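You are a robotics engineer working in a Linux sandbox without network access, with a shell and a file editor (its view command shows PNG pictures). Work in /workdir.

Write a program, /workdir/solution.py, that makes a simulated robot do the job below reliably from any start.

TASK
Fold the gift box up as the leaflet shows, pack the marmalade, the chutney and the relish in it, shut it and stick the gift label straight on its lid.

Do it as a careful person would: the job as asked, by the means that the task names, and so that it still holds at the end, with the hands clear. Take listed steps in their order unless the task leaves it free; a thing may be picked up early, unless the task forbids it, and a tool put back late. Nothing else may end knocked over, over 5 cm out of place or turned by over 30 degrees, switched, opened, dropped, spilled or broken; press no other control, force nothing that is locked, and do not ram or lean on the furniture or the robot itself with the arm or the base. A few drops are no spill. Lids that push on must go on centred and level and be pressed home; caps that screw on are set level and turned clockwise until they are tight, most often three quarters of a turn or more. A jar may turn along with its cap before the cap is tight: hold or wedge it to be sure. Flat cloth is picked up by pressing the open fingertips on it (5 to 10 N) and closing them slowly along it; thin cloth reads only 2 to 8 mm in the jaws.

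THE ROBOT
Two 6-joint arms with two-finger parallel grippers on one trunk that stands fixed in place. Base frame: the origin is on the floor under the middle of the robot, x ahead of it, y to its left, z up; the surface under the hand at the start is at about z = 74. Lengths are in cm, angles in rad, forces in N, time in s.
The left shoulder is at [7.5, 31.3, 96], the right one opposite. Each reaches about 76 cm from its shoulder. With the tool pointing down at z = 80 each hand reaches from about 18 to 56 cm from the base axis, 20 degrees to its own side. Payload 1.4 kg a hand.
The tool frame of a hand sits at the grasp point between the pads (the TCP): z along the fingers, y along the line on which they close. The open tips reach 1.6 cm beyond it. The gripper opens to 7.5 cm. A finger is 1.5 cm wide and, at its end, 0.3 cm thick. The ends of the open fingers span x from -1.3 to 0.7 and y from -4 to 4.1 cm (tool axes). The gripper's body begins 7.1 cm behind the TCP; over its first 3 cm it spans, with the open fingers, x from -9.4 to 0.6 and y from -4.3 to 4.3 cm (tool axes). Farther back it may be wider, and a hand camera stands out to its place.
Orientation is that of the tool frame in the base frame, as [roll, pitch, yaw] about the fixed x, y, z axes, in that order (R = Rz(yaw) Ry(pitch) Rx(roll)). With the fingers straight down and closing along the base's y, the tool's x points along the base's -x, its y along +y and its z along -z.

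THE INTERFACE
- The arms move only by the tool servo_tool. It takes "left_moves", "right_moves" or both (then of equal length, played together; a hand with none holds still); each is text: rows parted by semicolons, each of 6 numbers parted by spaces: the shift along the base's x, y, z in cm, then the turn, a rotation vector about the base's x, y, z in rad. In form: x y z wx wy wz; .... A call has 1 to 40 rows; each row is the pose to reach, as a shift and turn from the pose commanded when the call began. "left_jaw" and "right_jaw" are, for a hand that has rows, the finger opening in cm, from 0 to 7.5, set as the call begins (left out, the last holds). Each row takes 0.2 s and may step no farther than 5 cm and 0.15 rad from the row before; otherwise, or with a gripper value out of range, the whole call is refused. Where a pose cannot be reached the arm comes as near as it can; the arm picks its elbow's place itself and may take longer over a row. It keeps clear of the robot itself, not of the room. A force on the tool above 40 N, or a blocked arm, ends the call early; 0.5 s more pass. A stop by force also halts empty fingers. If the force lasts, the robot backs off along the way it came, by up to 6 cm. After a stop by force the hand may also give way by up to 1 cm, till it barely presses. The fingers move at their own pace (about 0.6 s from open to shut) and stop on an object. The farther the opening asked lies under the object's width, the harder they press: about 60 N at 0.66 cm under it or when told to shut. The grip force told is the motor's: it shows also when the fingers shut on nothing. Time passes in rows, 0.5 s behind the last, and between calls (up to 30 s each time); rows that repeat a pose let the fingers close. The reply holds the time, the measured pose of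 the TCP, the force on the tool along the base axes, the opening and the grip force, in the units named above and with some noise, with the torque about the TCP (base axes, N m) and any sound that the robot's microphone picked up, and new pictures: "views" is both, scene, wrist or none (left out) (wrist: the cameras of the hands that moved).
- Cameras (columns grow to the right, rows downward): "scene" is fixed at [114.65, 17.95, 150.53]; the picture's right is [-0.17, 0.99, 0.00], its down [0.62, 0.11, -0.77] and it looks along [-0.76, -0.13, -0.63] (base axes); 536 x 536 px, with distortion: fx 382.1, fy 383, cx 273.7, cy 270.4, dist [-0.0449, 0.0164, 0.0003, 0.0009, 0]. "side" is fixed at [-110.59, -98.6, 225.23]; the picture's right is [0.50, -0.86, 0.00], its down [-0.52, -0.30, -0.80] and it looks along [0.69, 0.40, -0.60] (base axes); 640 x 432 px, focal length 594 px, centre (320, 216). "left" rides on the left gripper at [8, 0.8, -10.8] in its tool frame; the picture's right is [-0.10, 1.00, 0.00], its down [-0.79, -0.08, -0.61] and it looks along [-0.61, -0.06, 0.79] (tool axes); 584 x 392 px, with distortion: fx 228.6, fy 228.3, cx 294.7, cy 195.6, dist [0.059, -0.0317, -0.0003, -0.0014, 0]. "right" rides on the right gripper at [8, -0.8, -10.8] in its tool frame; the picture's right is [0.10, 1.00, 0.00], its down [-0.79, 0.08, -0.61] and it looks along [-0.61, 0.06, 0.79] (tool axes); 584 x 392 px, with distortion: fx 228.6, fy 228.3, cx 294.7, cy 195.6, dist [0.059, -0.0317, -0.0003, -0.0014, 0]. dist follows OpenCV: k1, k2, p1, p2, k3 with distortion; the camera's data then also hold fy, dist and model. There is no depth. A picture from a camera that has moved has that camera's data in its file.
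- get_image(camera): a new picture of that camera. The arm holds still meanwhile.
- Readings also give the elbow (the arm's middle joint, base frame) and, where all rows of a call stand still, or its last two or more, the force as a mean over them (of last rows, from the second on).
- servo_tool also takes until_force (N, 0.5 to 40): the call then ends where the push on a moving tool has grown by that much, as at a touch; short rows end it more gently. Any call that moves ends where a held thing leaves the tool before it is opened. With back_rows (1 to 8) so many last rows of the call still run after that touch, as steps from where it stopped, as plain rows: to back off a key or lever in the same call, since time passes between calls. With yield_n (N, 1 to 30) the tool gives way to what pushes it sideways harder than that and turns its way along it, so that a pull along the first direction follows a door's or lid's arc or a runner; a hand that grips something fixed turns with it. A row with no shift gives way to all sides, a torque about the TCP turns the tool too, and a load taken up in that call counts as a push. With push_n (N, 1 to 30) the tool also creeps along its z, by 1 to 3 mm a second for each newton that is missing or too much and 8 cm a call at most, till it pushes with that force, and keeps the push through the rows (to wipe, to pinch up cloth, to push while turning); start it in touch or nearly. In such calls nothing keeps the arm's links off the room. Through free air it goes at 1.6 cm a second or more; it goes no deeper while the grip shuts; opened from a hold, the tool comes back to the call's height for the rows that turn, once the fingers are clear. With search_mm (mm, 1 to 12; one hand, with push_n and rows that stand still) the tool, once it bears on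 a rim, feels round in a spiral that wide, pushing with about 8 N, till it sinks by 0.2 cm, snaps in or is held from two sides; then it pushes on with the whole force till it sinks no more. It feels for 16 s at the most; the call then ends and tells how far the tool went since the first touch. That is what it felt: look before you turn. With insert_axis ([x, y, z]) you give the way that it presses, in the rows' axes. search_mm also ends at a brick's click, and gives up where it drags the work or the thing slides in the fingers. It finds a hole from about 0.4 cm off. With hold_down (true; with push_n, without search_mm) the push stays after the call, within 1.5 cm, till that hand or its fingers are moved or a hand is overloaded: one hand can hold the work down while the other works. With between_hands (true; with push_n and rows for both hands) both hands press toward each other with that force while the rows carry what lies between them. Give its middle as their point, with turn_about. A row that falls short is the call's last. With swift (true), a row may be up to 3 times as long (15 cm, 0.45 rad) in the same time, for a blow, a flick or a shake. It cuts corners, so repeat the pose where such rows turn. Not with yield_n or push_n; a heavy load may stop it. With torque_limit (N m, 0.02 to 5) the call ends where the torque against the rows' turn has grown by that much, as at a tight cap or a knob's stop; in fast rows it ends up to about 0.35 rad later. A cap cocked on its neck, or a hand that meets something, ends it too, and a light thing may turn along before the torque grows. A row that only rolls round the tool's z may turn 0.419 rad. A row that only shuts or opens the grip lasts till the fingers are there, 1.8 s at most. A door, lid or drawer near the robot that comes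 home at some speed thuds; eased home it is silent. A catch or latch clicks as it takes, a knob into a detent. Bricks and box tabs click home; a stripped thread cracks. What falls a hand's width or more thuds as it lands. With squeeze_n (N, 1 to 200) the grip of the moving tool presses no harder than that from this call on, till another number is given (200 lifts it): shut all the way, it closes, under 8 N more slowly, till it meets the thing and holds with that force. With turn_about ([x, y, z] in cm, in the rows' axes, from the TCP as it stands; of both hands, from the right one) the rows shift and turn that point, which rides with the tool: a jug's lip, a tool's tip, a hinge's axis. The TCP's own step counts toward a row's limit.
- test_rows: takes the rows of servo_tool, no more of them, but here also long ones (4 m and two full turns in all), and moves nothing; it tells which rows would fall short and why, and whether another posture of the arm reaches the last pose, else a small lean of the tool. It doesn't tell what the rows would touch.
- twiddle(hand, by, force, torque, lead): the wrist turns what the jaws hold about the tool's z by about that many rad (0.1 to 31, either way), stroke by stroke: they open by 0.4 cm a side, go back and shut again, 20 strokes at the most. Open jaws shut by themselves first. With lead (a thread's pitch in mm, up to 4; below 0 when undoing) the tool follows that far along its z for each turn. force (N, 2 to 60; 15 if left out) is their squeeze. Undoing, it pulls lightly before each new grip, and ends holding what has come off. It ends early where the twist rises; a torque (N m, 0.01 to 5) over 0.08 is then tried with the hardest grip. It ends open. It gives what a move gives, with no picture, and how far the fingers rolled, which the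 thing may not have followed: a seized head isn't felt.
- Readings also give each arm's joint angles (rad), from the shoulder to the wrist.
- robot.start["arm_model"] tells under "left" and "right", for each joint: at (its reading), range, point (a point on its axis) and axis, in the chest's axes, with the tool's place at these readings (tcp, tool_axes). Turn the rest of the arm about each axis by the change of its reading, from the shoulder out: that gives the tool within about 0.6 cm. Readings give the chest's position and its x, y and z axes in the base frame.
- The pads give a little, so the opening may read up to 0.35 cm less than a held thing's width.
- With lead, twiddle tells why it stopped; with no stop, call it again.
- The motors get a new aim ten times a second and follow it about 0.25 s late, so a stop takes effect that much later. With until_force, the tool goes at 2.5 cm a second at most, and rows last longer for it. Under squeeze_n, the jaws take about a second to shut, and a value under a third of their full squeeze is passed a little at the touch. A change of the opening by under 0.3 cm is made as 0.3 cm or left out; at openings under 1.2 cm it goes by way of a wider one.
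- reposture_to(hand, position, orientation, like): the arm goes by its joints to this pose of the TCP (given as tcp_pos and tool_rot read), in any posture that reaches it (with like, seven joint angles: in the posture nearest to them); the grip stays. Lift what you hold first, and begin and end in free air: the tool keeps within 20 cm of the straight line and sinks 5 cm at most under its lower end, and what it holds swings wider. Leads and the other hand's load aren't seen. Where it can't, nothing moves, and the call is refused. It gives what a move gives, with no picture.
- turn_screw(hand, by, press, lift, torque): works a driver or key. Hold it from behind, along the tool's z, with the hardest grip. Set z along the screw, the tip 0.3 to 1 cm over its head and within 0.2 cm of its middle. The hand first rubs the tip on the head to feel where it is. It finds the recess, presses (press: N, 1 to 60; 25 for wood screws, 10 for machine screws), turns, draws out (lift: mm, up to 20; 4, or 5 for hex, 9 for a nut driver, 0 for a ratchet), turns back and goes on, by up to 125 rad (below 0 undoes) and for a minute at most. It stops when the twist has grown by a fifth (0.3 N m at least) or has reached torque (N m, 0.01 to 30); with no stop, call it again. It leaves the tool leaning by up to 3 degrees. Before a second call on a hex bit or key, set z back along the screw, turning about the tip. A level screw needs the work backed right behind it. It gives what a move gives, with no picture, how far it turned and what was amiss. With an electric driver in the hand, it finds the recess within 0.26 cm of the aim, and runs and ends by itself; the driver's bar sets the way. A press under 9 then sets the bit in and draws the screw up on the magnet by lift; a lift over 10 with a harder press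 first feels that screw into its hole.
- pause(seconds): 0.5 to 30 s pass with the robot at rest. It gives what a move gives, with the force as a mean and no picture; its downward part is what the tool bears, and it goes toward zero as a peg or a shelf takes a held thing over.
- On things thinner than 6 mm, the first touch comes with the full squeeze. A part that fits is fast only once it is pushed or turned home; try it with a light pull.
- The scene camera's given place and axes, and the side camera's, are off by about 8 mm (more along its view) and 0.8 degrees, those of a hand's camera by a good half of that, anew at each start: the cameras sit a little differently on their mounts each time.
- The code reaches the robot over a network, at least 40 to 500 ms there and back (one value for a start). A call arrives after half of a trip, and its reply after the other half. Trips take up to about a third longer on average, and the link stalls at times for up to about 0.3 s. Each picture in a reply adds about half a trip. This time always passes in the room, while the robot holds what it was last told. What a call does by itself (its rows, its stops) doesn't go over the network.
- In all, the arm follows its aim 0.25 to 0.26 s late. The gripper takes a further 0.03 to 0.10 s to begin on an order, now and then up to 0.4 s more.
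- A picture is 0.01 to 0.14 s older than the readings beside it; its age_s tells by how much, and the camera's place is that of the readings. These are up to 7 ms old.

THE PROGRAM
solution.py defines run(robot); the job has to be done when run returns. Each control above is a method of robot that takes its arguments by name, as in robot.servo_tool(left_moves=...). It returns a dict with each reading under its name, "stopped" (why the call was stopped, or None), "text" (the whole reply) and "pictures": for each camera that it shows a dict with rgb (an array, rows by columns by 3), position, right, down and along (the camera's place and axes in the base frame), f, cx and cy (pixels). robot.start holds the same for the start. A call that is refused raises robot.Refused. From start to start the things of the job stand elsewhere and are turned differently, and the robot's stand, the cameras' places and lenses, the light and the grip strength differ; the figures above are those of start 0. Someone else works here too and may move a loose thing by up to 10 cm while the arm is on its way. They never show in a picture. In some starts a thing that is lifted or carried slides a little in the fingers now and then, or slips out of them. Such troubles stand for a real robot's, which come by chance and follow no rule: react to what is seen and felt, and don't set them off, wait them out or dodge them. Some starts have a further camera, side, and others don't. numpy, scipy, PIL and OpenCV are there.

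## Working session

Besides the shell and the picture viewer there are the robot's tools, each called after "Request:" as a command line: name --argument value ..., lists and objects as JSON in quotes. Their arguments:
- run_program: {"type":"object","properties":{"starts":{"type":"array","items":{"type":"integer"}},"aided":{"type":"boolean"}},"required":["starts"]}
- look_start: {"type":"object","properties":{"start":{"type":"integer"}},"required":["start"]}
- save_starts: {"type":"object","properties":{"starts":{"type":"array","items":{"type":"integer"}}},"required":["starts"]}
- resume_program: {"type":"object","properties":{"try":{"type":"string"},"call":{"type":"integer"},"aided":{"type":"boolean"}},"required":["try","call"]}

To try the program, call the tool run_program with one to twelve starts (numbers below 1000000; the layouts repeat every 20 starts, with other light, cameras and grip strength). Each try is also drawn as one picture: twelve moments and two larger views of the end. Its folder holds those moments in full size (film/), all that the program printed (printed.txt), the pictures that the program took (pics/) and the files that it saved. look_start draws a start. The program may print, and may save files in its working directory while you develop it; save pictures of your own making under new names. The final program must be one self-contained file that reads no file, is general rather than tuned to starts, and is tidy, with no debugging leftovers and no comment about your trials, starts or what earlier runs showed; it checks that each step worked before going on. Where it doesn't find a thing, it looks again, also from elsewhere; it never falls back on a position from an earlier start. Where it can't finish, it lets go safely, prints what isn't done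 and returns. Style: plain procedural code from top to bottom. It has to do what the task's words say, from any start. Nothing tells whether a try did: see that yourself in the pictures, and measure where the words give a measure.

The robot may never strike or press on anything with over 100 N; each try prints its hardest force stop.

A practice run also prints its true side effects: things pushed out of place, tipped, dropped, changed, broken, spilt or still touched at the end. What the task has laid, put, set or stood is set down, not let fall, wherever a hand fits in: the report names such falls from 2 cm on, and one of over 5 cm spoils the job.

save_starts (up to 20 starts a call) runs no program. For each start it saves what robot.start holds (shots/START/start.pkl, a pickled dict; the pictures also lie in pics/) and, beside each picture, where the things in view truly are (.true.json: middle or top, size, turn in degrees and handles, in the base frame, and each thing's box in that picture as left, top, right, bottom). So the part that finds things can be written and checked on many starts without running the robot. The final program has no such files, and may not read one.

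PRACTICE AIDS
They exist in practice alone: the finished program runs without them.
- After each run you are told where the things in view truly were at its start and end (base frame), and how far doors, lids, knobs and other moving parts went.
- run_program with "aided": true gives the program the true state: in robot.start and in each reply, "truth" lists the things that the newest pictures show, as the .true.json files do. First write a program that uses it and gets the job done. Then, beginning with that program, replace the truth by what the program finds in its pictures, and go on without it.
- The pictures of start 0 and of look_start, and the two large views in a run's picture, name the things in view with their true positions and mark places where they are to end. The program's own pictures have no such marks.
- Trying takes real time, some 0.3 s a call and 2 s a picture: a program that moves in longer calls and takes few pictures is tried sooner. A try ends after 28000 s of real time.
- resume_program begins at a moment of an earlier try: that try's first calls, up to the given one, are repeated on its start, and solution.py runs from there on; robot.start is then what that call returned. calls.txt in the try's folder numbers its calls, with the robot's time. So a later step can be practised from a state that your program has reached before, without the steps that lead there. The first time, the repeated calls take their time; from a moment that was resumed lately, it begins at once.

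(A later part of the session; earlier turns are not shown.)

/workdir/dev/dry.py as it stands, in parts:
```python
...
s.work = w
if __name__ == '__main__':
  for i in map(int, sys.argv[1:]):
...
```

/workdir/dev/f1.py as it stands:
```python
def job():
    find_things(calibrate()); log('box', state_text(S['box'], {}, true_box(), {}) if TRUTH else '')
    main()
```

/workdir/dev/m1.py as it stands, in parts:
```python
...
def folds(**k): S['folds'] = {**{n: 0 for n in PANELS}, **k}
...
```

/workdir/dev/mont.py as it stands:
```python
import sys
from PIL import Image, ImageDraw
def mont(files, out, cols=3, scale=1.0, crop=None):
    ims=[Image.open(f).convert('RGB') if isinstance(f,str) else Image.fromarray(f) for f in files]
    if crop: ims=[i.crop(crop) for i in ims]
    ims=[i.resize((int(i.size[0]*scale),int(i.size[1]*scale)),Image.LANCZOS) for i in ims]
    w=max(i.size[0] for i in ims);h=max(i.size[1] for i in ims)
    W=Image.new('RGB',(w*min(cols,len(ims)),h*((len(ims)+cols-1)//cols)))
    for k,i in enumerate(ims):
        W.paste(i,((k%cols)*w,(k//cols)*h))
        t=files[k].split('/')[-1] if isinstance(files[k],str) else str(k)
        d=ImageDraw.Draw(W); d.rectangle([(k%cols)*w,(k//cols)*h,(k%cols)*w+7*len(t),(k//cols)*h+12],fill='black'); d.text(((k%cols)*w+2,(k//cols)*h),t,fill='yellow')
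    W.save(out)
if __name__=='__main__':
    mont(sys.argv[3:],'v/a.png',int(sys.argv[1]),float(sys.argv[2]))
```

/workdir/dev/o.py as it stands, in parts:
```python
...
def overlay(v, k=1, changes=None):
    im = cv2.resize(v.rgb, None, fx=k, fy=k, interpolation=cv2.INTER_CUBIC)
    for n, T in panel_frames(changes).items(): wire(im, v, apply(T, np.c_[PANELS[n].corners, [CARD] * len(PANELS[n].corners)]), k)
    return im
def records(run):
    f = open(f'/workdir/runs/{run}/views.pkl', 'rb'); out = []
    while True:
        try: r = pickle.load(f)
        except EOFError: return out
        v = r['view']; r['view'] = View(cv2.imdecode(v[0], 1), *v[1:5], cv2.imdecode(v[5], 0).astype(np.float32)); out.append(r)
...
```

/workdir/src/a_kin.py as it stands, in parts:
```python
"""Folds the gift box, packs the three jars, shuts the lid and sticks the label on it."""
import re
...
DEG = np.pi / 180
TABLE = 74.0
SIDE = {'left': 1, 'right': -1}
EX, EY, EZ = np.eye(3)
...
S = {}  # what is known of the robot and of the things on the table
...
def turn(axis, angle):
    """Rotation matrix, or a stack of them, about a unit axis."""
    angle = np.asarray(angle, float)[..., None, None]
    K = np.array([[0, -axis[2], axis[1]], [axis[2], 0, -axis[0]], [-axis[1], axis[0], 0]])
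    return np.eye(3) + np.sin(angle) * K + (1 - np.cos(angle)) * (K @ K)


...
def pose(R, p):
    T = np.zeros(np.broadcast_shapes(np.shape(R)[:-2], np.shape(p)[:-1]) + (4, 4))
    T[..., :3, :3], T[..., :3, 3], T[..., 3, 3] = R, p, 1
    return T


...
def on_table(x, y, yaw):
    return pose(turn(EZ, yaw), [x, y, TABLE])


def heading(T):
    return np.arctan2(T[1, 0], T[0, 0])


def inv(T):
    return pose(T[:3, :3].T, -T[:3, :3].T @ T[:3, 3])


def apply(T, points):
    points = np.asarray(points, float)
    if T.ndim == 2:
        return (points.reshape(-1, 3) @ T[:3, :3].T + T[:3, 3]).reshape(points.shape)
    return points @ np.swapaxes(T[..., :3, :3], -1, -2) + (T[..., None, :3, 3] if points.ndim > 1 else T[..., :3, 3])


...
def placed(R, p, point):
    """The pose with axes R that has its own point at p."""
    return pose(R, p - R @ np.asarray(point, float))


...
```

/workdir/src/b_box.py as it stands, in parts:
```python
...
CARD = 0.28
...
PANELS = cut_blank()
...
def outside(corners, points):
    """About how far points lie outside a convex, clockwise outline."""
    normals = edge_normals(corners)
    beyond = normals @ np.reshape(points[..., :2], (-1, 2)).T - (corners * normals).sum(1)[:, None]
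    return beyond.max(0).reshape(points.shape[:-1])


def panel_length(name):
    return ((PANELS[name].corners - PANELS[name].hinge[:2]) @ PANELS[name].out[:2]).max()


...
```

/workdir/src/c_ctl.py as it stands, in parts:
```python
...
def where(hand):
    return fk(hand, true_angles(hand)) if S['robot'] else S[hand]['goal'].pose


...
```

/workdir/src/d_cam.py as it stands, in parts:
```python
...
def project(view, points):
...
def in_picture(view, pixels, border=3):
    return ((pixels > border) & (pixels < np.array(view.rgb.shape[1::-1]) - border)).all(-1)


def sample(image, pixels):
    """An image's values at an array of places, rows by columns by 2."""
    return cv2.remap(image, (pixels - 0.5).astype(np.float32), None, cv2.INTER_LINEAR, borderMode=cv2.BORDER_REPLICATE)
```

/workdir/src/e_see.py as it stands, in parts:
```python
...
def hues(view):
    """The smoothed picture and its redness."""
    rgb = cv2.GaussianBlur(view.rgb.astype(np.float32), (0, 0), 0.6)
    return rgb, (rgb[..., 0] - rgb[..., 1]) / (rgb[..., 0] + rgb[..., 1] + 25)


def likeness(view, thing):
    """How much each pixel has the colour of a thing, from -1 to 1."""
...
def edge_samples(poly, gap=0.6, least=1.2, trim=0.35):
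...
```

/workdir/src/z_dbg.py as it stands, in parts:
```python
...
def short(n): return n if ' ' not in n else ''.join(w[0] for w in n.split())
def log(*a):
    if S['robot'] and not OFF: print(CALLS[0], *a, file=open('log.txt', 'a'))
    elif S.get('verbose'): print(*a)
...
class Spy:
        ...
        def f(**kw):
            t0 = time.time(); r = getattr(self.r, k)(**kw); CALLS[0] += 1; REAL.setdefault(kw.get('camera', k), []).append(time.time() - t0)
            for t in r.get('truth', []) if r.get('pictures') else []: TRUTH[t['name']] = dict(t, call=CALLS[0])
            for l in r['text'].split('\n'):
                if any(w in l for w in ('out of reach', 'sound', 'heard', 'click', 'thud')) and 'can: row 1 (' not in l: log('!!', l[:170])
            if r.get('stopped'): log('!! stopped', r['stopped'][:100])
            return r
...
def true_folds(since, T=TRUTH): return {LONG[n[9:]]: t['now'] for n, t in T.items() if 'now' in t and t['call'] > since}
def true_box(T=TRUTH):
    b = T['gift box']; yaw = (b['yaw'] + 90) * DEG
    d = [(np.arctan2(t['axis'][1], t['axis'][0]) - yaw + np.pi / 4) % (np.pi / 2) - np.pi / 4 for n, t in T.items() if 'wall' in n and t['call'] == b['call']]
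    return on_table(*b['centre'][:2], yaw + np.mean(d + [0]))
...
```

```bash
cd /workdir && ./lg 099 2 190 | grep -v ' hold [lr] \| pinch the \|slide at' | head -105; ./lg 099 15 150 | grep -v ' hold [lr] \| pinch the \|slide at'
```

```text
50 box 26 -13 24 (0.1 0.1 0) 
50 ## pinch_up r ri
54 toe [-0.89 -1.09 0. ]
57 gaps 7.10 6.75 foot -1.64
68 ## > 26 -12 23 (0.1 0.9 -1) ri=9(13)
69 ## move [28 -21 -24] c0.8 n5
86 ## > 28 -20 -16 (-0.4 0.6 8) 
87 ## pinch_up l li
91 toe [-1.55 -0.98 -0.02]
94 gaps 7.10 5.88 foot -2.08
105 ## > 28 -22 -16 (0.1 -1.6 1) 
106 ## pinch_up r ri
110 toe [-0.67 0.92 0.08]
113 gaps 7.03 6.33 foot -1.47
124 ## > 28 -21 -16 (0.2 1.2 -0) 
125 ## pinch_up r tuck
129 toe [-0.53 -5.27 0.47]
132 gaps 6.65 5.00 foot -1.52
143 ## > 27 -20 -17 (-1.3 0.2 -1) 
144 no room: the right hand has no room to raise the tuck
144 ## move [30 -12 -40] c0.8 n0
160 ## > 29 -13 -36 (-0.1 -1.7 4) 
161 ## pinch_up r front
167 toe [-0.27 -6.07 -0.21]
170 gaps 7.30 5.67 foot -1.17
181 ## > 29 -14 -36 (0.7 0.0 -0) 
182 ## sweep_over l front
182 fold the front l 0.76 (-11.0 5.4 0.8 z+1-3-8 x-0-8+3)
197 at [-6.77 5.87 4.23] lag [4.99 0.13 -1.51] rot [0. -12. 1.] F [-21. 1. 16.] gap 3.65 9.4
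198 29 -14 -36 (0.0 0.0 -0) front=78(13) rfe=-27(0) tilt 0
210 ## > 30 -14 -36 (0.2 0.1 0) front=44(78) rfe=-6(0)
211 ## sweep_over l front
211 fold the front l 0.81 (-9.3 3.0 2.8 z+1+0-9 x+0-9+0)
226 at [-1.52 3.13 3.04] lag [-0.26 -0.13 -0.31] rot [-0. 1. -0.] F [-13. 2. 6.] gap 3.55 3.1
227 30 -14 -37 (0.1 0.1 -1) front=143(44) lfe=-18(0) rfe=-22(-6) tilt 0
239 ## > 30 -14 -37 (0.1 0.1 -1) lfe=-5(0) rfe=-14(-6)
240 ## raise_back r 
240 raise the tuck r 0.72 (27.3 -2.4 0.8 z-1+2-9 x-0-9-2)
250 grip at [23.04 0.89 5.88] lag [0.08 -0.61 -0.59] rot [-1. 0. -1.] F [-5. -4. 2.] gap 0.2 59.3
257 at [7.06 0.7 23.13] lag [0.55 -0.42 -0.45] rot [-1. -1. -1.] F [-4. -2. -1.] gap 0.2 58.6
258 30 -14 -36 (0.1 0.1 1) front=77(80) lid=8(-0) tuck=-5(13) tilt 0
271 ## > 30 -14 -36 (0.0 0.1 1) front=75(80) lid=5(8) tuck=-5(-16)
272 ## push_over l lfe
272 push 0 l 0.60 (-7.1 13.2 2.2 z+3-0-8 x+1-9+0)
292 ## > 30 -14 -36 (0.1 0.1 -0) lfe=87(82)
293 ## push_over l lbe
293 push -1 l 0.16 (4.5 13.6 2.0 z+0-4-8 x-1-8+3)
315 ## > 30 -14 -38 (0.2 0.0 -2) back=63(68)
316 ## push_over r rbe
316 push 0 r 0.42 (7.5 -13.1 1.9 z-2+5-7 x-5+5+5)
334 ## > 30 -14 -38 (0.0 0.0 0) back=57(63)
335 no room: the right hand has no room to fold the right front ear
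335 ## move [40 -3 -16] c0.8 n0
352 ## > 39 -4 -23 (-0.7 -1.6 -7) lbe=-1(82)
353 ## push_over r rfe
353 push 0 r 0.35 (-7.8 -13.0 2.0 z+2+1-9 x+3-8+0)
371 ## > 39 -4 -23 (0.0 0.0 0) front=64(74) rfe=79(82)
372 no room: the right hand has no room to raise its side
372 ## move [42 -15 -24] c0.8 n7
388 ## > 42 -13 -24 (-1.1 1.6 0) 
389 ## raise_side l 
389 raise its side l 0.49 (-4.5 22.5 2.5 z+7+0-6 x-0-9-0)
400 at [-4.17 12.44 11.29] lag [-0.38 -0.06 -0.41] rot [0. 1. -0.] F [5. -2. -2.] gap 5.53 0.0
401 42 -13 -24 (0.0 0.0 0) lbe=-6(-1) li=68(13) lo=44(0) lt=8(-1) tilt 0
413 ## > 42 -13 -24 (0.0 0.0 -0) li=41(13)
414 ## close_side l 
414 hold the walls up r -0.13 (4.1 -8.0 7.0 z+0+6-7 x+0+7+6)
414 take the front wall l 1.14 (-7.1 4.5 3.1 z+4-2-8 x+1+9-2)
424 landed at [5.03 -10.3 6.65] lag [0.28 0.07 0.11] rot [0. -1. -0.] F [-2. -3. 11.] gap 1.8 0.0
425 drawn at [1.02 -9.7 4.94] lag [0.34 0.21 0.31] rot [0. -2. 1.] F [-1. -1. 15.] gap 1.7 0.1
427 push 0 l 0.87 (4.5 -0.2 15.9 z+6-6-2 x+5+7-3)
438 ## > 42 -13 -24 (0.1 0.1 -1) lid=-24(-21) rfe=88(79)
438 roll its side over l 0.98 (0.0 13.8 6.3 z+4-6-6 x-8-3-3)
443 at [-1.2 9.76 1.17] lag [1.2 0.36 1.17] rot [1. -3. 1.] F [-8. 3. 2.] gap 4.45 0.0
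444 42 -13 -24 (0.0 -0.1 0) lbe=-11(-1) lo=10(39) tilt 0
447 at [-1.37 10.15 0.54] lag [1.37 -0.19 1.4 ] rot [-1. -3. 0.] F [1. -4. 6.] gap 1.0 0.1
448 41 -14 -22 (-0.3 -1.0 2) lbe=-8(-1) lfe=76(87) li=31(41) lo=0(39) rbe=101(88) rfe=102(88) tilt 0
451 at [-1.47 10.62 0.54] lag [1.47 -0.66 1.4 ] rot [-3. -6. -1.] F [1. -4. 7.] gap 1.02 1.1
452 41 -13 -23 (-0.3 -0.3 1) lbe=-9(-1) li=32(41) lo=3(39) rbe=94(88) rfe=97(88) tilt 0
455 at [-1.37 10.6 0.56] lag [1.37 -0.64 1.38] rot [-3. -5. -0.] F [-1. -3. 6.] gap 1.0 0.0
456 41 -13 -23 (-0.3 -0.0 1) lbe=-9(-1) li=32(41) lo=4(39) rbe=92(88) rfe=95(88) tilt 0
469 ## > 41 -13 -23 (-0.3 -0.0 1) front=78(90) rbe=80(88) rfe=79(88)
470 no room: the right hand has no room to raise its side
470 ## move [40 0 -8] c0.8 n0
470 take the box l 2.12 (0.0 9.5 3.4 z+4-0-8 x-8-0-4)
486 ## > 36 -3 -27 (-3.7 -4.0 -19) back=56(92) lfe=68(87) li=33(90) lo=12(90) lt=-1(90)
487 no room: the right hand has no room to raise its side
487 ## move [40 -6 -8] c0.8 n4
503 ## > 40 -6 -12 (-0.4 0.4 -4) 
504 ## raise_side l 
504 raise its side l 0.33 (-3.8 19.6 5.1 z+6-2-7 x-4-8-0)
515 at [-4.47 11.18 10.62] lag [-0.08 -0.13 0.07] rot [-0. 0. -0.] F [5. -1. -2.] gap 5.5 0.0
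516 40 -6 -12 (0.5 -0.8 -0) front=73(76) lfe=86(68) li=46(33) lo=71(12) lt=3(-1) tilt 0
529 ## > 40 -6 -12 (0.5 -0.7 -0) lfe=86(68) li=41(33) lo=46(39)
530 ## close_side l 
530 hold the walls up r 1.54 (4.0 -8.0 7.0 z+0+6-7 x+0+7+6)
530 take the front wall l 0.34 (-6.4 4.5 3.3 z+2-2-9 x+0+9-2)
540 landed at [4.86 -10.41 6.62] lag [0.34 0.18 0.13] rot [0. -1. 0.] F [-2. -0. 10.] gap 1.8 0.1
541 drawn at [1.17 -9.71 4.91] lag [0.19 0.22 0.34] rot [0. -2. 1.] F [-1. -2. 16.] gap 1.7 0.0
550 ## > 40 -6 -12 (0.1 -0.1 0) rfe=90(79)
550 roll its side over l 1.05 (-0.0 13.8 6.3 z+4-6-6 x-8-3-3)
555 at [-0.07 10.12 2.24] lag [0.07 0. 0.1 ] rot [0. -0. 1.] F [-4. 5. 4.] gap 4.4 1.6
556 40 -6 -12 (0.0 0.0 -0) lbe=-67(-1) lfe=89(86) li=132(41) lo=88(46) lt=9(2) tilt 0
559 at [-0.61 10.35 0.88] lag [0.61 -0.39 1.06] rot [-1. -1. 0.] F [0. -5. 5.] gap 1.05 2.5
560 40 -6 -12 (0.0 0.0 -0) lbe=-76(-1) lfe=90(86) li=122(41) lo=90(46) lt=57(2) tilt 0
50 box 27 -14 6 (-0.0 0.0 0) 
50 ## pinch_up r ri
54 toe [-0.86 0.63 0.1 ]
57 gaps 7.11 5.87 foot -1.59
68 ## > 27 -13 5 (0.0 1.0 -1) 
69 ## move [30 -15 -16] c0.8 n0
85 ## > 30 -15 -13 (-0.4 -0.1 3) 
86 ## pinch_up l li
90 toe [-1.88 -0.12 0. ]
93 gaps 7.05 5.91 foot -2.68
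104 ## > 29 -16 -11 (0.0 -1.4 1) 
105 ## pinch_up r tuck
111 toe [-1.49 -3.03 0.3 ]
114 gaps 6.16 5.17 foot -2.28
125 ## > 27 -16 -12 (-2.2 0.2 -1) 
126 no room: the right hand has no room to raise the tuck
126 ## move [30 -18 -40] c0.8 n4
142 ## > 30 -18 -35 (-0.5 -0.0 5) 
143 ## pinch_up r front
149 toe [0.1 -5.87 -0.02]
152 gaps 7.24 5.93 foot -0.62
164 ## > 30 -18 -36 (0.4 0.0 -1) front=8(13)
165 ## pinch_up l front
169 toe [-2.69 -6.33 0.09]
172 gaps 6.93 6.06 foot -2.89
183 ## > 31 -19 -35 (1.6 -0.1 1) 
184 ## sweep_over l front
184 fold the front l 0.06 (-10.9 2.4 0.9 z+2-3-8 x-1-8+3)
193 !! right hand out of reach, approached as far as the arm can: row 3 (row 3: the arm would meet the robot's body; short by 0.5 cm and 0.017 rad)
199 at [-2.15 6.08 2.92] lag [0.37 -0.08 -0.2 ] rot [0. -1. -0.] F [-15. 3. 4.] gap 3.57 3.5
200 31 -19 -35 (0.0 0.0 -0) front=140(14) lfe=-10(0) rfe=-10(0) tilt 0
212 ## > 31 -19 -35 (0.0 0.0 -0) 
213 ## raise_back r 
213 raise the tuck r 0.90 (27.4 -2.4 0.6 z-0+2-9 x-0-9-2)
223 grip at [24.74 -0.37 6.39] lag [-1.63 -0. -1.09] rot [-0. 4. 1.] F [-2. -3. 3.] gap 0.29 49.8
224 !! stopped stopped in row 8 (right hand): the held thing left the tool; the commanded pose is now the measured 
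226 ## TROUBLE a move ended early: stopped in row 8 (right hand): the held thing left the tool; the commanded pose is now the measured one
236 ## > 29 -17 -33 (-2.8 0.6 2) 
237 ## raise_back r 
237 raise the tuck r 0.82 (27.3 0.6 0.9 z-1+3-8 x-0-8-3)
247 grip at [23.01 -0.06 5.46] lag [0.09 0.02 -0.12] rot [-0. -1. 0.] F [-3. -1. 2.] gap 0.21 49.7
254 at [6.87 -0.12 22.87] lag [0.69 0.08 -0.17] rot [-0. -2. 0.] F [-4. -1. -2.] gap 0.21 50.4
255 29 -17 -33 (0.0 0.0 -0) lid=7(0) tuck=-6(13) tilt 0
268 ## > 29 -17 -33 (0.0 0.0 -0) tuck=-6(-16)
269 ## push_over l lfe
269 push 0 l 0.60 (-6.9 13.2 2.3 z+3-4-7 x-0-8+4)
287 ## > 29 -17 -33 (0.1 0.1 0) front=72(75)
288 ## push_over l lbe
288 push 0 l 0.33 (7.4 13.1 2.2 z+1-8-4 x-8+0-3)
308 ## > 29 -17 -33 (0.0 0.1 0) back=52(68)
309 ## push_over r rbe
309 push 1 r 0.23 (5.4 -14.2 2.5 z-4+3-7 x-2+8+5)
329 ## > 30 -17 -32 (0.1 0.1 1) back=48(52) rbe=-1(82)
330 ## push_over r rbe
330 push 1 r 0.53 (5.5 -14.1 2.3 z-4+4-7 x-1+8+5)
350 ## > 30 -17 -32 (0.1 -0.0 0) rbe=-2(82)
351 ## push_over r rbe
351 push 1 r 0.54 (5.5 -14.1 2.3 z-4+4-7 x-1+8+5)
371 ## > 30 -17 -31 (0.1 0.1 1) back=52(47) rbe=-8(82)
372 ## push_over r rbe
372 push 1 r 0.52 (5.7 -14.0 2.2 z-4+4-7 x-1+8+5)
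392 ## > 30 -17 -31 (0.0 0.0 0) back=49(52) rbe=-8(82)
393 ## push_over r rbe
393 {'reposture_to': (100, 246), 'servo_tool': (213, 2001), 'left': (22, 28), 'right': (22, 29), 'scene': (19, 28), 'side': (17, 20)}
```

```bash
cd /workdir
sed -n '50,52p;262,300p' runs/099_start1/calls.txt | cut -c1-110; ./lg 099 2 | sed -n '/^182/p'; ./lg 099 2 190 | grep -v ' hold [lr] \| pinch the \|slide at' | sed -n '106,125p'
```

```text
50 88.7 s get_image
51 92.0 s reposture_to
52 95.3 s servo_tool
262 555.5 s get_image
263 556.7 s reposture_to
264 559.4 s reposture_to
265 565.7 s servo_tool
266 568.7 s servo_tool
267 569.7 s reposture_to
268 575.2 s servo_tool
269 583.9 s servo_tool
270 588.1 s servo_tool
271 590.1 s servo_tool
272 591.9 s servo_tool
273 592.9 s reposture_to
274 599.2 s servo_tool
275 600.2 s reposture_to
276 607.1 s servo_tool
277 607.4 s get_image
278 607.9 s get_image
279 608.3 s get_image
280 608.8 s get_image
281 610.0 s reposture_to
282 612.5 s reposture_to
283 617.8 s servo_tool
284 620.8 s servo_tool
285 621.8 s reposture_to
286 630.9 s servo_tool
287 633.5 s servo_tool
288 641.8 s servo_tool
289 645.4 s servo_tool
290 647.5 s servo_tool
291 649.3 s servo_tool
292 650.4 s reposture_to
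293 657.4 s servo_tool
294 658.5 s reposture_to
295 664.1 s servo_tool
296 664.4 s get_image
297 664.8 s get_image
298 665.3 s get_image
299 665.7 s get_image
300 666.9 s reposture_to
182 ## sweep_over l front
182 fold the front l 0.76 (-11.0 5.4 0.8 z+1-3-8 x-0-8+3)
182 hold r 0.60 (3.5 -0.9 0.4 z-1+4-8 x-9-1+0)
563 at [-0.68 10.38 0.83] lag [0.68 -0.42 1.11] rot [-1. -2. 0.] F [1. -3. 4.] gap 1.0 1.3
564 40 -6 -12 (-0.0 0.1 -0) lbe=-76(-1) lfe=90(86) li=121(41) lo=90(46) lt=58(2) tilt 0
567 at [-0.9 10.48 0.57] lag [0.9 -0.52 1.37] rot [-2. -4. 0.] F [-1. -2. 4.] gap 1.0 1.6
568 40 -6 -12 (-0.0 0.1 0) lbe=-76(-1) lfe=90(86) li=121(41) lo=90(46) lt=58(2) tilt 0
572 !! stopped stopped (left hand): the held thing left the tool; the commanded pose is now the measured one
581 ## > 32 -4 -47 (-8.2 1.2 -35) front=85(90) lbe=-43(-1) lfe=90(86) li=123(90) lt=56(90) rbe=66(88) tilt 39
582 no room: the right hand has no room to raise its side
582 ## move [40 0 -8] c0.8 n0
582 take the box l 2.25 (0.0 9.5 3.4 z+4-0-8 x-8-0-4)
598 ## > 38 3 -27 (-2.9 2.4 -19) front=81(85) lbe=-10(-43) rbe=-54(66) ro=4(0) tilt 38
599 no room: the right hand has no room to raise its side
599 ## move [40 0 -8] c0.8 n0
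599 take the box l 2.28 (-0.0 9.5 3.4 z+4-0-8 x-8-0-4)
615 ## > 38 2 -27 (-2.3 1.9 -19) rbe=-10(-54) rfe=73(90) tilt 34
616 no room: the right hand has no room to raise its side
616 ## move [40 0 -8] c0.8 n0
616 take the box l 1.43 (-2.0 9.5 3.4 z+4-0-8 x-8-0-4)
632 ## > 39 1 -27 (-1.2 1.0 -19) back=53(89) rbe=-0(-10) tilt 32
633 no room: the right hand has no room to raise its side
633 ## move [38 -6 16] c0.8 n3
```

```bash
cd /workdir && export OMP_NUM_THREADS=1 && cat >> dev/o.py <<'E'
def surveys(run):
    """groups of records taken together"""
    out = []
    for r in records(run):
        if r['tag'] in ('<listcomp>', 'survey'):
            if out and out[-1][-1]['call'] == r['call'] - 1: out[-1].append(r)
            else: out.append([r])
    return out
def around(v, box, im=None, k=1, size=(440, 330), half=27):
    im = v.rgb if im is None else im; c = project(v, apply(box, [5, 0, 3])) * k; d = np.linalg.norm(v.pose[:3, 3] - box[:3, 3]); sc = size[0] / (2 * half * v.lens[0, 0] / d * k)
    if v.name in SIDE: return cv2.resize(im, size, interpolation=cv2.INTER_AREA)
    return cv2.warpAffine(im, np.array([[sc, 0, size[0] / 2 - sc * c[0]], [0, sc, size[1] / 2 - sc * c[1]]]), size, flags=cv2.INTER_CUBIC)
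E
cat > dev/t1.py <<'E'
import sys; sys.path.insert(0, '/workdir')
exec(open('dev/o.py').read())
ims = []
for run, call in [('099_start2', 529), ('099_start1', 299), ('099_start9', 173)]:
    G = surveys(run); g = [g for g in G if g[-1]['call'] == call][0]
    ims += [around(r['view'], r['box'], size=(480, 330)) for r in g]
mont(ims, 'v/a.png', 4, 1)
E
python3 dev/t1.py
```

```text
(no output)
```

View /workdir/v/a.png

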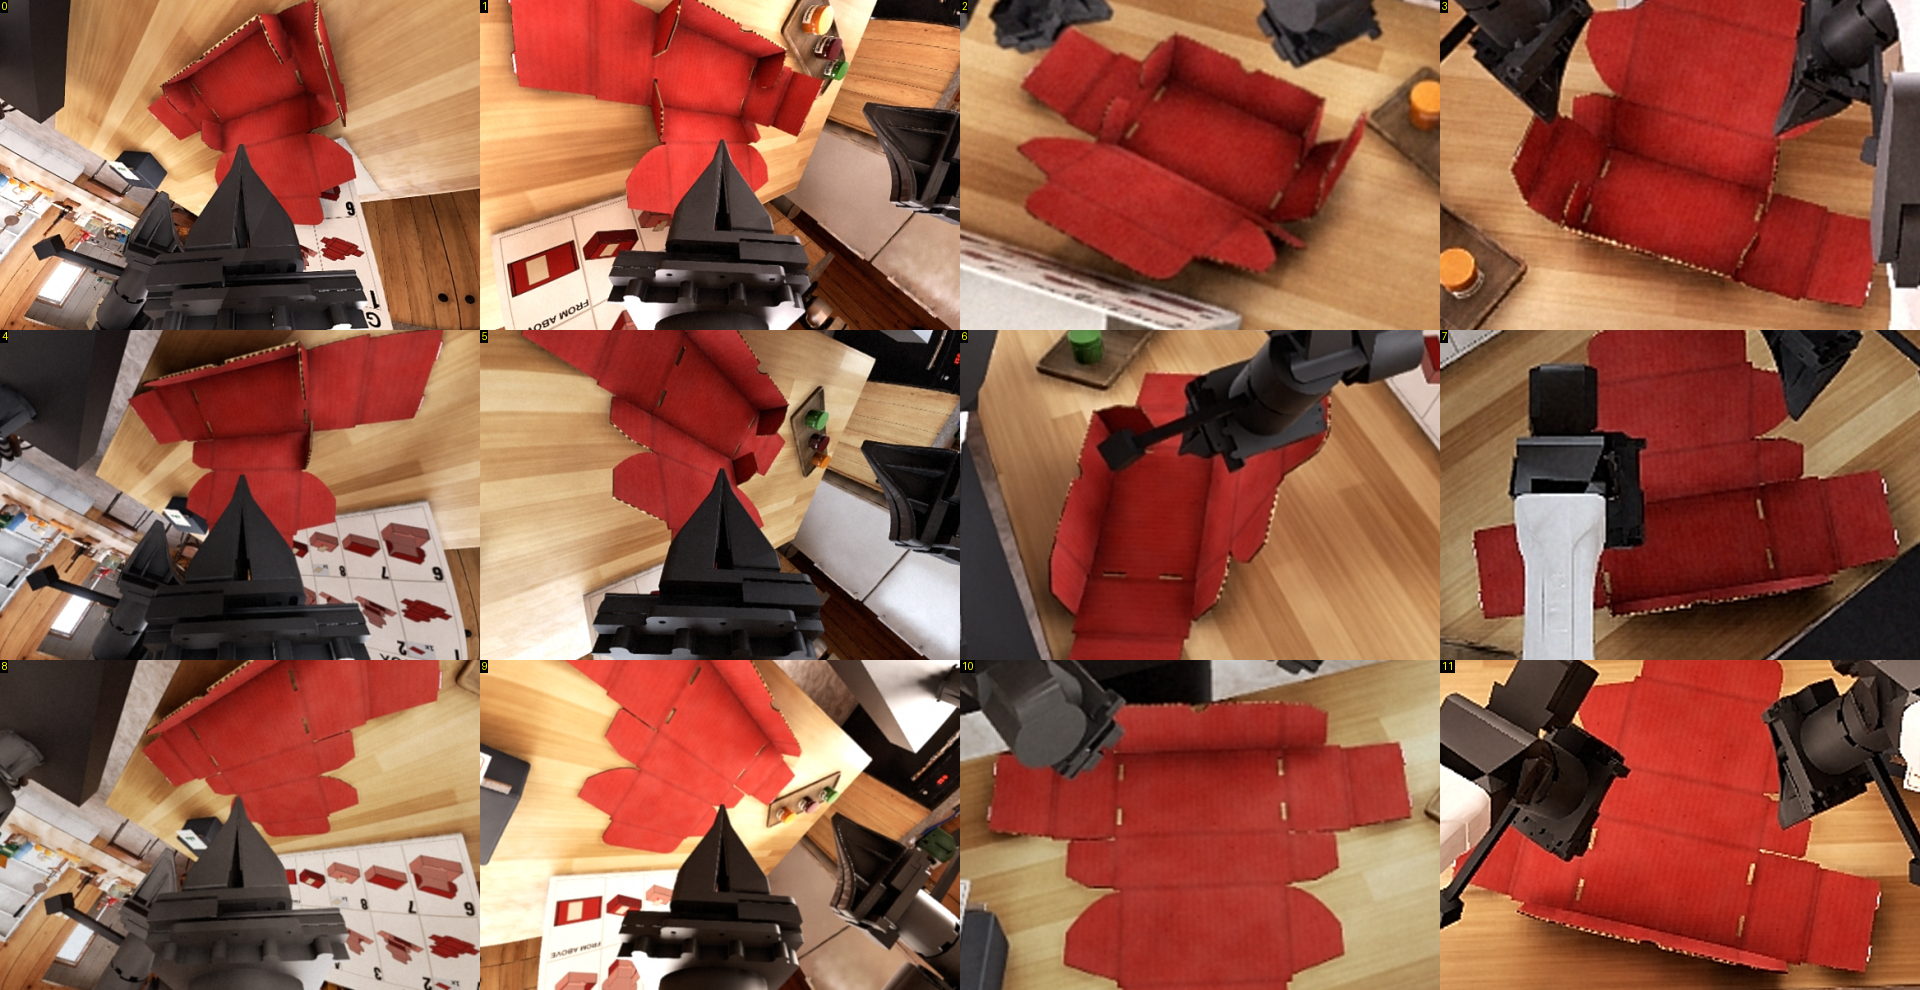

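```bash
cd /workdir && export OMP_NUM_THREADS=1 && cat > src/f_track.py <<'E'
# ---------------------------------------------------------------- following the card
# A state of the card: x, y, the box's turn and then each further panel's fold, in degrees.

NAMES = list(PANELS)
STATE = ['x', 'y'] + NAMES


def card_marks():
    """Points on the cut edges with the way along the edge, and points within the panels, each with its panel's number."""
    edges, faces = [], []
    for k, (name, panel) in enumerate(PANELS.items()):
        points, normals = edge_samples(panel.corners, 0.9, 1, 0.4)
        kin = [PANELS[near].corners for near in PANELS if near == panel.parent or PANELS[near].parent == name]
        cut = np.min([outside(corners, points + 0.2 * normals) for corners in kin], 0) > 0
        edges += [(k, *point, CARD / 2, -normal[1], normal[0], 0) for point, normal in zip(points[cut], normals[cut])]
        faces += [(k, *point, CARD / 2, 1, 0, 0) for depth in (0.7, 2.5) for point in (points - depth * normals)[cut][::2] if outside(panel.corners, point) < -0.6]
    return np.array(edges), np.array(faces)


EDGE_MARKS, FACE_MARKS = card_marks()


def card_cues(view, blur):
    """For each pixel, how much it is card, and how plain an edge of the card is there, as a tensor over the edge's direction."""
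    rgb, red = hues(view)
    card = likeness(view, 'card')
    shades = np.dstack([np.clip(red, 0.2, 0.6) / 0.02, np.log(rgb[..., 0] + 25) / 0.05])
    dx, dy = (cv2.Sobel(shades, -1, 1 - k, k) / 8 for k in (0, 1))
    tensor = np.dstack([(dx * dx).sum(2), 2 * (dx * dy).sum(2), (dy * dy).sum(2)])
    tensor *= ((cv2.dilate(card, np.ones((5, 5))) > 0) / (tensor[..., 0] + tensor[..., 2] + 2))[..., None]
    cues = np.dstack([card, tensor - [0.2, 0, 0.2]]).astype(np.float32) * view.clear[..., None]
    return [cv2.GaussianBlur(cues, (0, 0), size) for size in blur]


def state_frames(states):
    frames = {'base': pose(turn(EZ, states[:, 2] * DEG), states[:, :3] * [1, 1, 0] + TABLE * EZ)}
    for name, angles in zip(NAMES[1:], states.T[3:]):
        panel = PANELS[name]
        frames[name] = frames[panel.parent] @ placed(turn([panel.out[1], -panel.out[0], 0], angles * DEG), panel.hinge, panel.hinge)
    return np.stack(list(frames.values()), 1)


def unhidden(frames, points, eye):
    """Which points no panel hides from an eye, for a stack of states."""
    seen = np.ones(points.shape[:2], bool)
    for panel, back in zip(PANELS.values(), np.linalg.inv(frames).swapaxes(0, 1)):
        far, near = apply(back, points), apply(back, eye[None])
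        above, eye_above = far[..., 2:] - CARD / 2, near[..., 2:] - CARD / 2
        behind = (above * np.sign(eye_above) < -0.1)[..., 0]
        seen[behind] &= outside(panel.corners, (far + (near - far) * above / (above - eye_above + 1e-9))[behind]) > 0.1
    return seen


def agreement(sights, states, panels=NAMES, edges=1, near=False):
    """How well each of the states puts some panels where the pictures show card and edges of card."""
    frames, numbers = state_frames(states), [NAMES.index(name) for name in panels]
    on_edges, on_faces = (marks[np.isin(marks[:, 0], numbers)] for marks in (EDGE_MARKS[:len(EDGE_MARKS) * edges], FACE_MARKS))
    marks, count = np.r_[on_edges, on_faces], len(on_edges)
    own = frames[:, marks[:, 0].astype(int), :3]
    points, along = np.einsum('kpij,pj->kpi', own[..., :3], marks[:, 1:4]) + own[..., 3], np.einsum('kpij,pj->kpi', own[:, :count, :, :3], on_edges[:, 4:])
    total = np.zeros(len(states))
    for view, cues in sights:
        eye = view.pose[:3, 3]
        facing = points + own[..., 2] * np.sign(((eye - points) * own[..., 2]).sum(2, keepdims=True)) * CARD / 2
        pixels = project(view, facing)
        found = sample(cues, pixels) * in_picture(view, pixels)[..., None]
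        total += 0.5 * np.minimum(found[:, count:, 0], 1 - edges).sum(1)
        if count:
            u, v = np.moveaxis(project(view, facing[:, :count] + 0.1 * along) - pixels[:, :count], 2, 0)
            plain = (found[:, :count, 1:] * np.dstack([v * v, -u * v, u * u])).sum(2) / (u * u + v * v + 0.005)
            total += (plain * unhidden(frames[:1 if near else None], points[:1 if near else None, :count], eye)).sum(1)
    return total


def fit_card(views, state):
    rough, coarse, fine = (list(zip(views, cues)) for cues in zip(*(card_cues(view, (4, 1.6, 0.8)) for view in views)))
    expected = state

    def search(names, changes, sights, panels=NAMES, **options):
        states = np.tile(state, (len(changes) + 1, 1))
        states[1:, [STATE.index(name) for name in names]] += changes
        doubt = np.log1p(((states - expected)[:, 3:] / 10) ** 2).sum(1)
        return states[np.argmax(agreement(sights, states, panels, **options) - 0.25 * doubt)]
    cube = np.mgrid[-1:2, -1:2, -1:2].reshape(3, -1).T
    state = search(STATE[:3], np.mgrid[-12:13:3, -12:13:3, -24:25:8].reshape(3, -1).T, rough, edges=0)
    for size in (1.5, 1.5, 0.7):
        state = search(STATE[:3], size * cube * [1, 1, 3], rough, edges=0)
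    for _ in range(2):
        for size in (0.7, 0.35):
            state = search(STATE[:3], size * cube * [1, 1, 3], coarse, near=True)
        for name in NAMES[1:]:
            flaps = [flap for flap in NAMES if PANELS[flap].parent == name and not PANELS[flap].out @ PANELS[name].out]
            if 'top' not in name:
                angles = np.arange(-60, 140, 20 / panel_length(name))
                state = search([name], angles[:, None] - state[STATE.index(name)], coarse, [name] + flaps)
    for size in (0.2, 0.1, 0.05):
        state = search(STATE[:3], size * cube * [1, 1, 3], fine, near=True)
        for name in NAMES[1:]:
            family = [name]
            for child in NAMES:
                family += [child] * (PANELS[child].parent in family)
            beyond = [child for child in family if PANELS[child].parent == name and PANELS[child].out @ PANELS[name].out]
            steps = np.array([-3, -2, -1, 1, 2, 3])[:, None] * size / panel_length(name) / DEG
            state = search([name] + beyond, steps * [1, -1][:1 + len(beyond)], fine, family, near=True)
    return state, agreement(fine, state[None])[0]


E
cat > dev/tr.py <<'E'
# tracker test: python3 dev/tr.py run... 
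import sys, time; sys.path.insert(0, '/workdir')
exec(open('dev/o.py').read())
def state_of(box, folds): return np.array([*box[:2, 3], heading(box) / DEG] + [folds[n] for n in NAMES[1:]], float)
def cases(run):
    for g in surveys(run):
        T = {}
        for r in g: T.update(r['truth'])
        if 'gift box' not in T or T['gift box']['tilt'] > 3: continue
        tf = true_folds(-1, T)
        yield g, state_of(g[0]['box'], g[0]['folds']), state_of(true_box(T), {**dict.fromkeys(NAMES, np.nan), **tf})
def draw(g, st):
    S['box'] = on_table(st[0], st[1], st[2] * DEG); S['folds'] = dict(zip(NAMES, [0, *st[3:]]))
    return [around(r['view'], S['box'], overlay(r['view'], 2), 2, size=(480, 330)) for r in g]
if __name__ == '__main__':
    E = []; t = time.process_time(); tt = 0
    for run in sys.argv[1:]:
        for g, st0, tr in cases(run):
            t = time.process_time(); st, q = fit_card([r['view'] for r in g], st0); tt += time.process_time() - t; e = st - tr
            for sd in SIDE: a, b = STATE.index(sd + ' top'), STATE.index(sd + ' inner'); e[b] += e[a]; e[a] /= 5
            E.append(e)
            bad = [k for k in range(19) if abs(e[k]) > [.35, .35, 1.2][k] ] if 0 else [k for k in range(19) if abs(e[k]) > (.35 if k < 2 else 1.2 if k == 2 else 6)]
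            if bad: print(run[4:], g[-1]['call'], 'q%.0f' % q, ' '.join('%s=%.1f(true %.1f, exp %.0f)' % (short(STATE[k]), st[k], tr[k], st0[k]) for k in bad[:4]))
    E = np.array(E); print(len(E), 'cpu %.2f' % (tt / len(E)), ' '.join('%s %.2f/%.2f' % (short(n), np.nanmedian(E[:, k]), np.nanpercentile(np.abs(E[:, k]), 90)) for k, n in enumerate(STATE)))
E
./mk dev/f1.py; python3 dev/tr.py 099_start{0,1,2} > /tmp/a.txt & python3 dev/tr.py 099_start{5,9,15}; wait; cat /tmp/a.txt
```

```text
start5 166 q297 li=0.4(true 10.1, exp 10)
start9 108 q374 li=18.7(true 11.3, exp 11)
start9 307 q302 ri=-0.1(true 10.9, exp 11)
start9 326 q334 ri=-24.6(true 10.8, exp 11)
start15 68 q260 lfe=-6.5(true 0.0, exp 0)
start15 125 q240 front=84.4(true -0.0, exp 0)
start15 236 q271 ri=4.5(true 12.1, exp 12)
start15 308 q-3 x=25.9(true 29.4, exp 29) y=-20.6(true -16.7, exp -17) base=-48.0(true -32.8, exp -33) front=78.6(true 72.0, exp 72)
start15 329 q183 y=-17.1(true -16.7, exp -17) back=55.1(true 48.2, exp 52) lid=-9.5(true 4.4, exp 5) tuck=11.1(true -6.5, exp -6)
start15 350 q235 ri=19.5(true 12.1, exp 12)
start15 371 q228 lid=10.2(true 4.1, exp 4) rbe=-1.0(true -8.3, exp 82)
start15 392 q230 ro=5.8(true -0.4, exp -0) ri=-4.2(true 12.1, exp 12)
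42 cpu 0.80 x 0.10/0.25 y 0.00/0.20 base -0.14/0.42 front 0.89/2.83 back -1.36/3.33 lid 0.88/13.10 tuck 1.96/46.07 lfe -0.44/3.25 lbe -3.19/4.73 lw -0.58/2.24 lo -1.63/2.95 lt 0.18/0.45 li 0.92/6.00 rfe 0.24/2.32 rbe -0.55/3.86 rw 2.15/6.39 ro -1.18/3.61 rt 0.26/1.03 ri 1.73/9.78
start0 68 q293 li=15.9(true 10.4, exp 13)
start1 68 q306 lo=-9.5(true 0.0, exp 0) ri=10.0(true 0.2, exp 13)
start1 87 q301 lo=-6.9(true 0.0, exp 0)
start1 211 q336 ri=21.1(true 12.9, exp 13)
start1 230 q322 ri=21.1(true 12.9, exp 13)
start1 360 q275 tuck=-25.1(true -16.7, exp -17)
start1 397 q247 lbe=84.3(true 78.2, exp 78)
start1 439 q317 ri=13.6(true 13.0, exp 13)
start1 464 q80 x=44.8(true 41.7, exp 41) y=-14.6(true -13.0, exp -13) front=45.4(true 75.7, exp 90) back=91.2(true 57.6, exp 90)
start1 500 q15 x=45.0(true 41.9, exp 42) y=-14.6(true -13.0, exp -13) base=-55.4(true -26.9, exp -25) front=94.1(true 75.7, exp 90)
start1 553 q23 x=42.4(true 41.1, exp 41) y=-9.2(true -7.4, exp -7) base=2.3(true -9.2, exp -8) back=84.6(true 55.3, exp 90)
start1 564 q249 tuck=-26.1(true -19.6, exp -20)
start1 589 q22 x=42.9(true 41.4, exp 41) y=-8.9(true -7.4, exp -7) base=1.7(true -11.0, exp -9) front=66.2(true 75.7, exp 90)
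start1 600 q215 lbe=88.4(true 78.1, exp 78) ro=6.3(true 0.1, exp 0)
start2 124 q298 ri=21.6(true 14.5, exp 13)
start2 143 q288 ri=19.7(true 14.5, exp 14)
start2 334 q293 ri=17.7(true 14.4, exp 14)
start2 438 q200 lid=-17.1(true -23.9, exp -21) rfe=100.5(true 88.1, exp 79)
start2 469 q194 x=43.0(true 41.4, exp 42) y=-13.3(true -12.9, exp -13) front=63.2(true 77.8, exp 90) lid=-44.1(true -21.8, exp -24)
start2 486 q-18 x=41.5(true 35.8, exp 40) y=-2.7(true -3.4, exp 0) base=20.4(true -27.3, exp -8) back=127.4(true 56.3, exp 92)
start2 550 q203 lid=-16.6(true -22.7, exp -23)
58 cpu 0.79 x 0.03/0.55 y 0.10/0.35 base 0.01/0.45 front -0.13/4.10 back -0.44/7.50 lid -0.17/6.55 tuck 0.10/5.73 lfe 0.00/5.27 lbe 1.25/5.89 lw -1.10/26.44 lo -2.95/6.19 lt 0.17/0.90 li 2.60/36.36 rfe 0.27/6.42 rbe 0.06/5.24 rw -0.21/4.82 ro -1.32/5.55 rt 0.00/0.70 ri 2.48/47.34
```

```bash
cd /workdir && export OMP_NUM_THREADS=1 && cat > dev/tv.py <<'E'
# python3 dev/tv.py run:call[:t] ... -> overlays (t = truth)
import sys; sys.path.insert(0, '/workdir')
exec(open('dev/tr.py').read().split("if __name__")[0]); ims = []
for a in sys.argv[1:]:
    run, call, *t = a.split(':'); g, st0, tr = [c for c in cases(run) if c[0][-1]['call'] == int(call)][0]
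    st = np.where(np.isnan(tr), st0, tr) if t else fit_card([r['view'] for r in g], st0)[0]
    d = draw(g, st); ims += d + [0 * d[0]] * (4 - len(d))
mont(ims, 'v/a.png', 4, 1)
E
python3 dev/tv.py 099_start1:68:t 099_start9:326:t 099_start15:329:t
```

```text
(no output)
```

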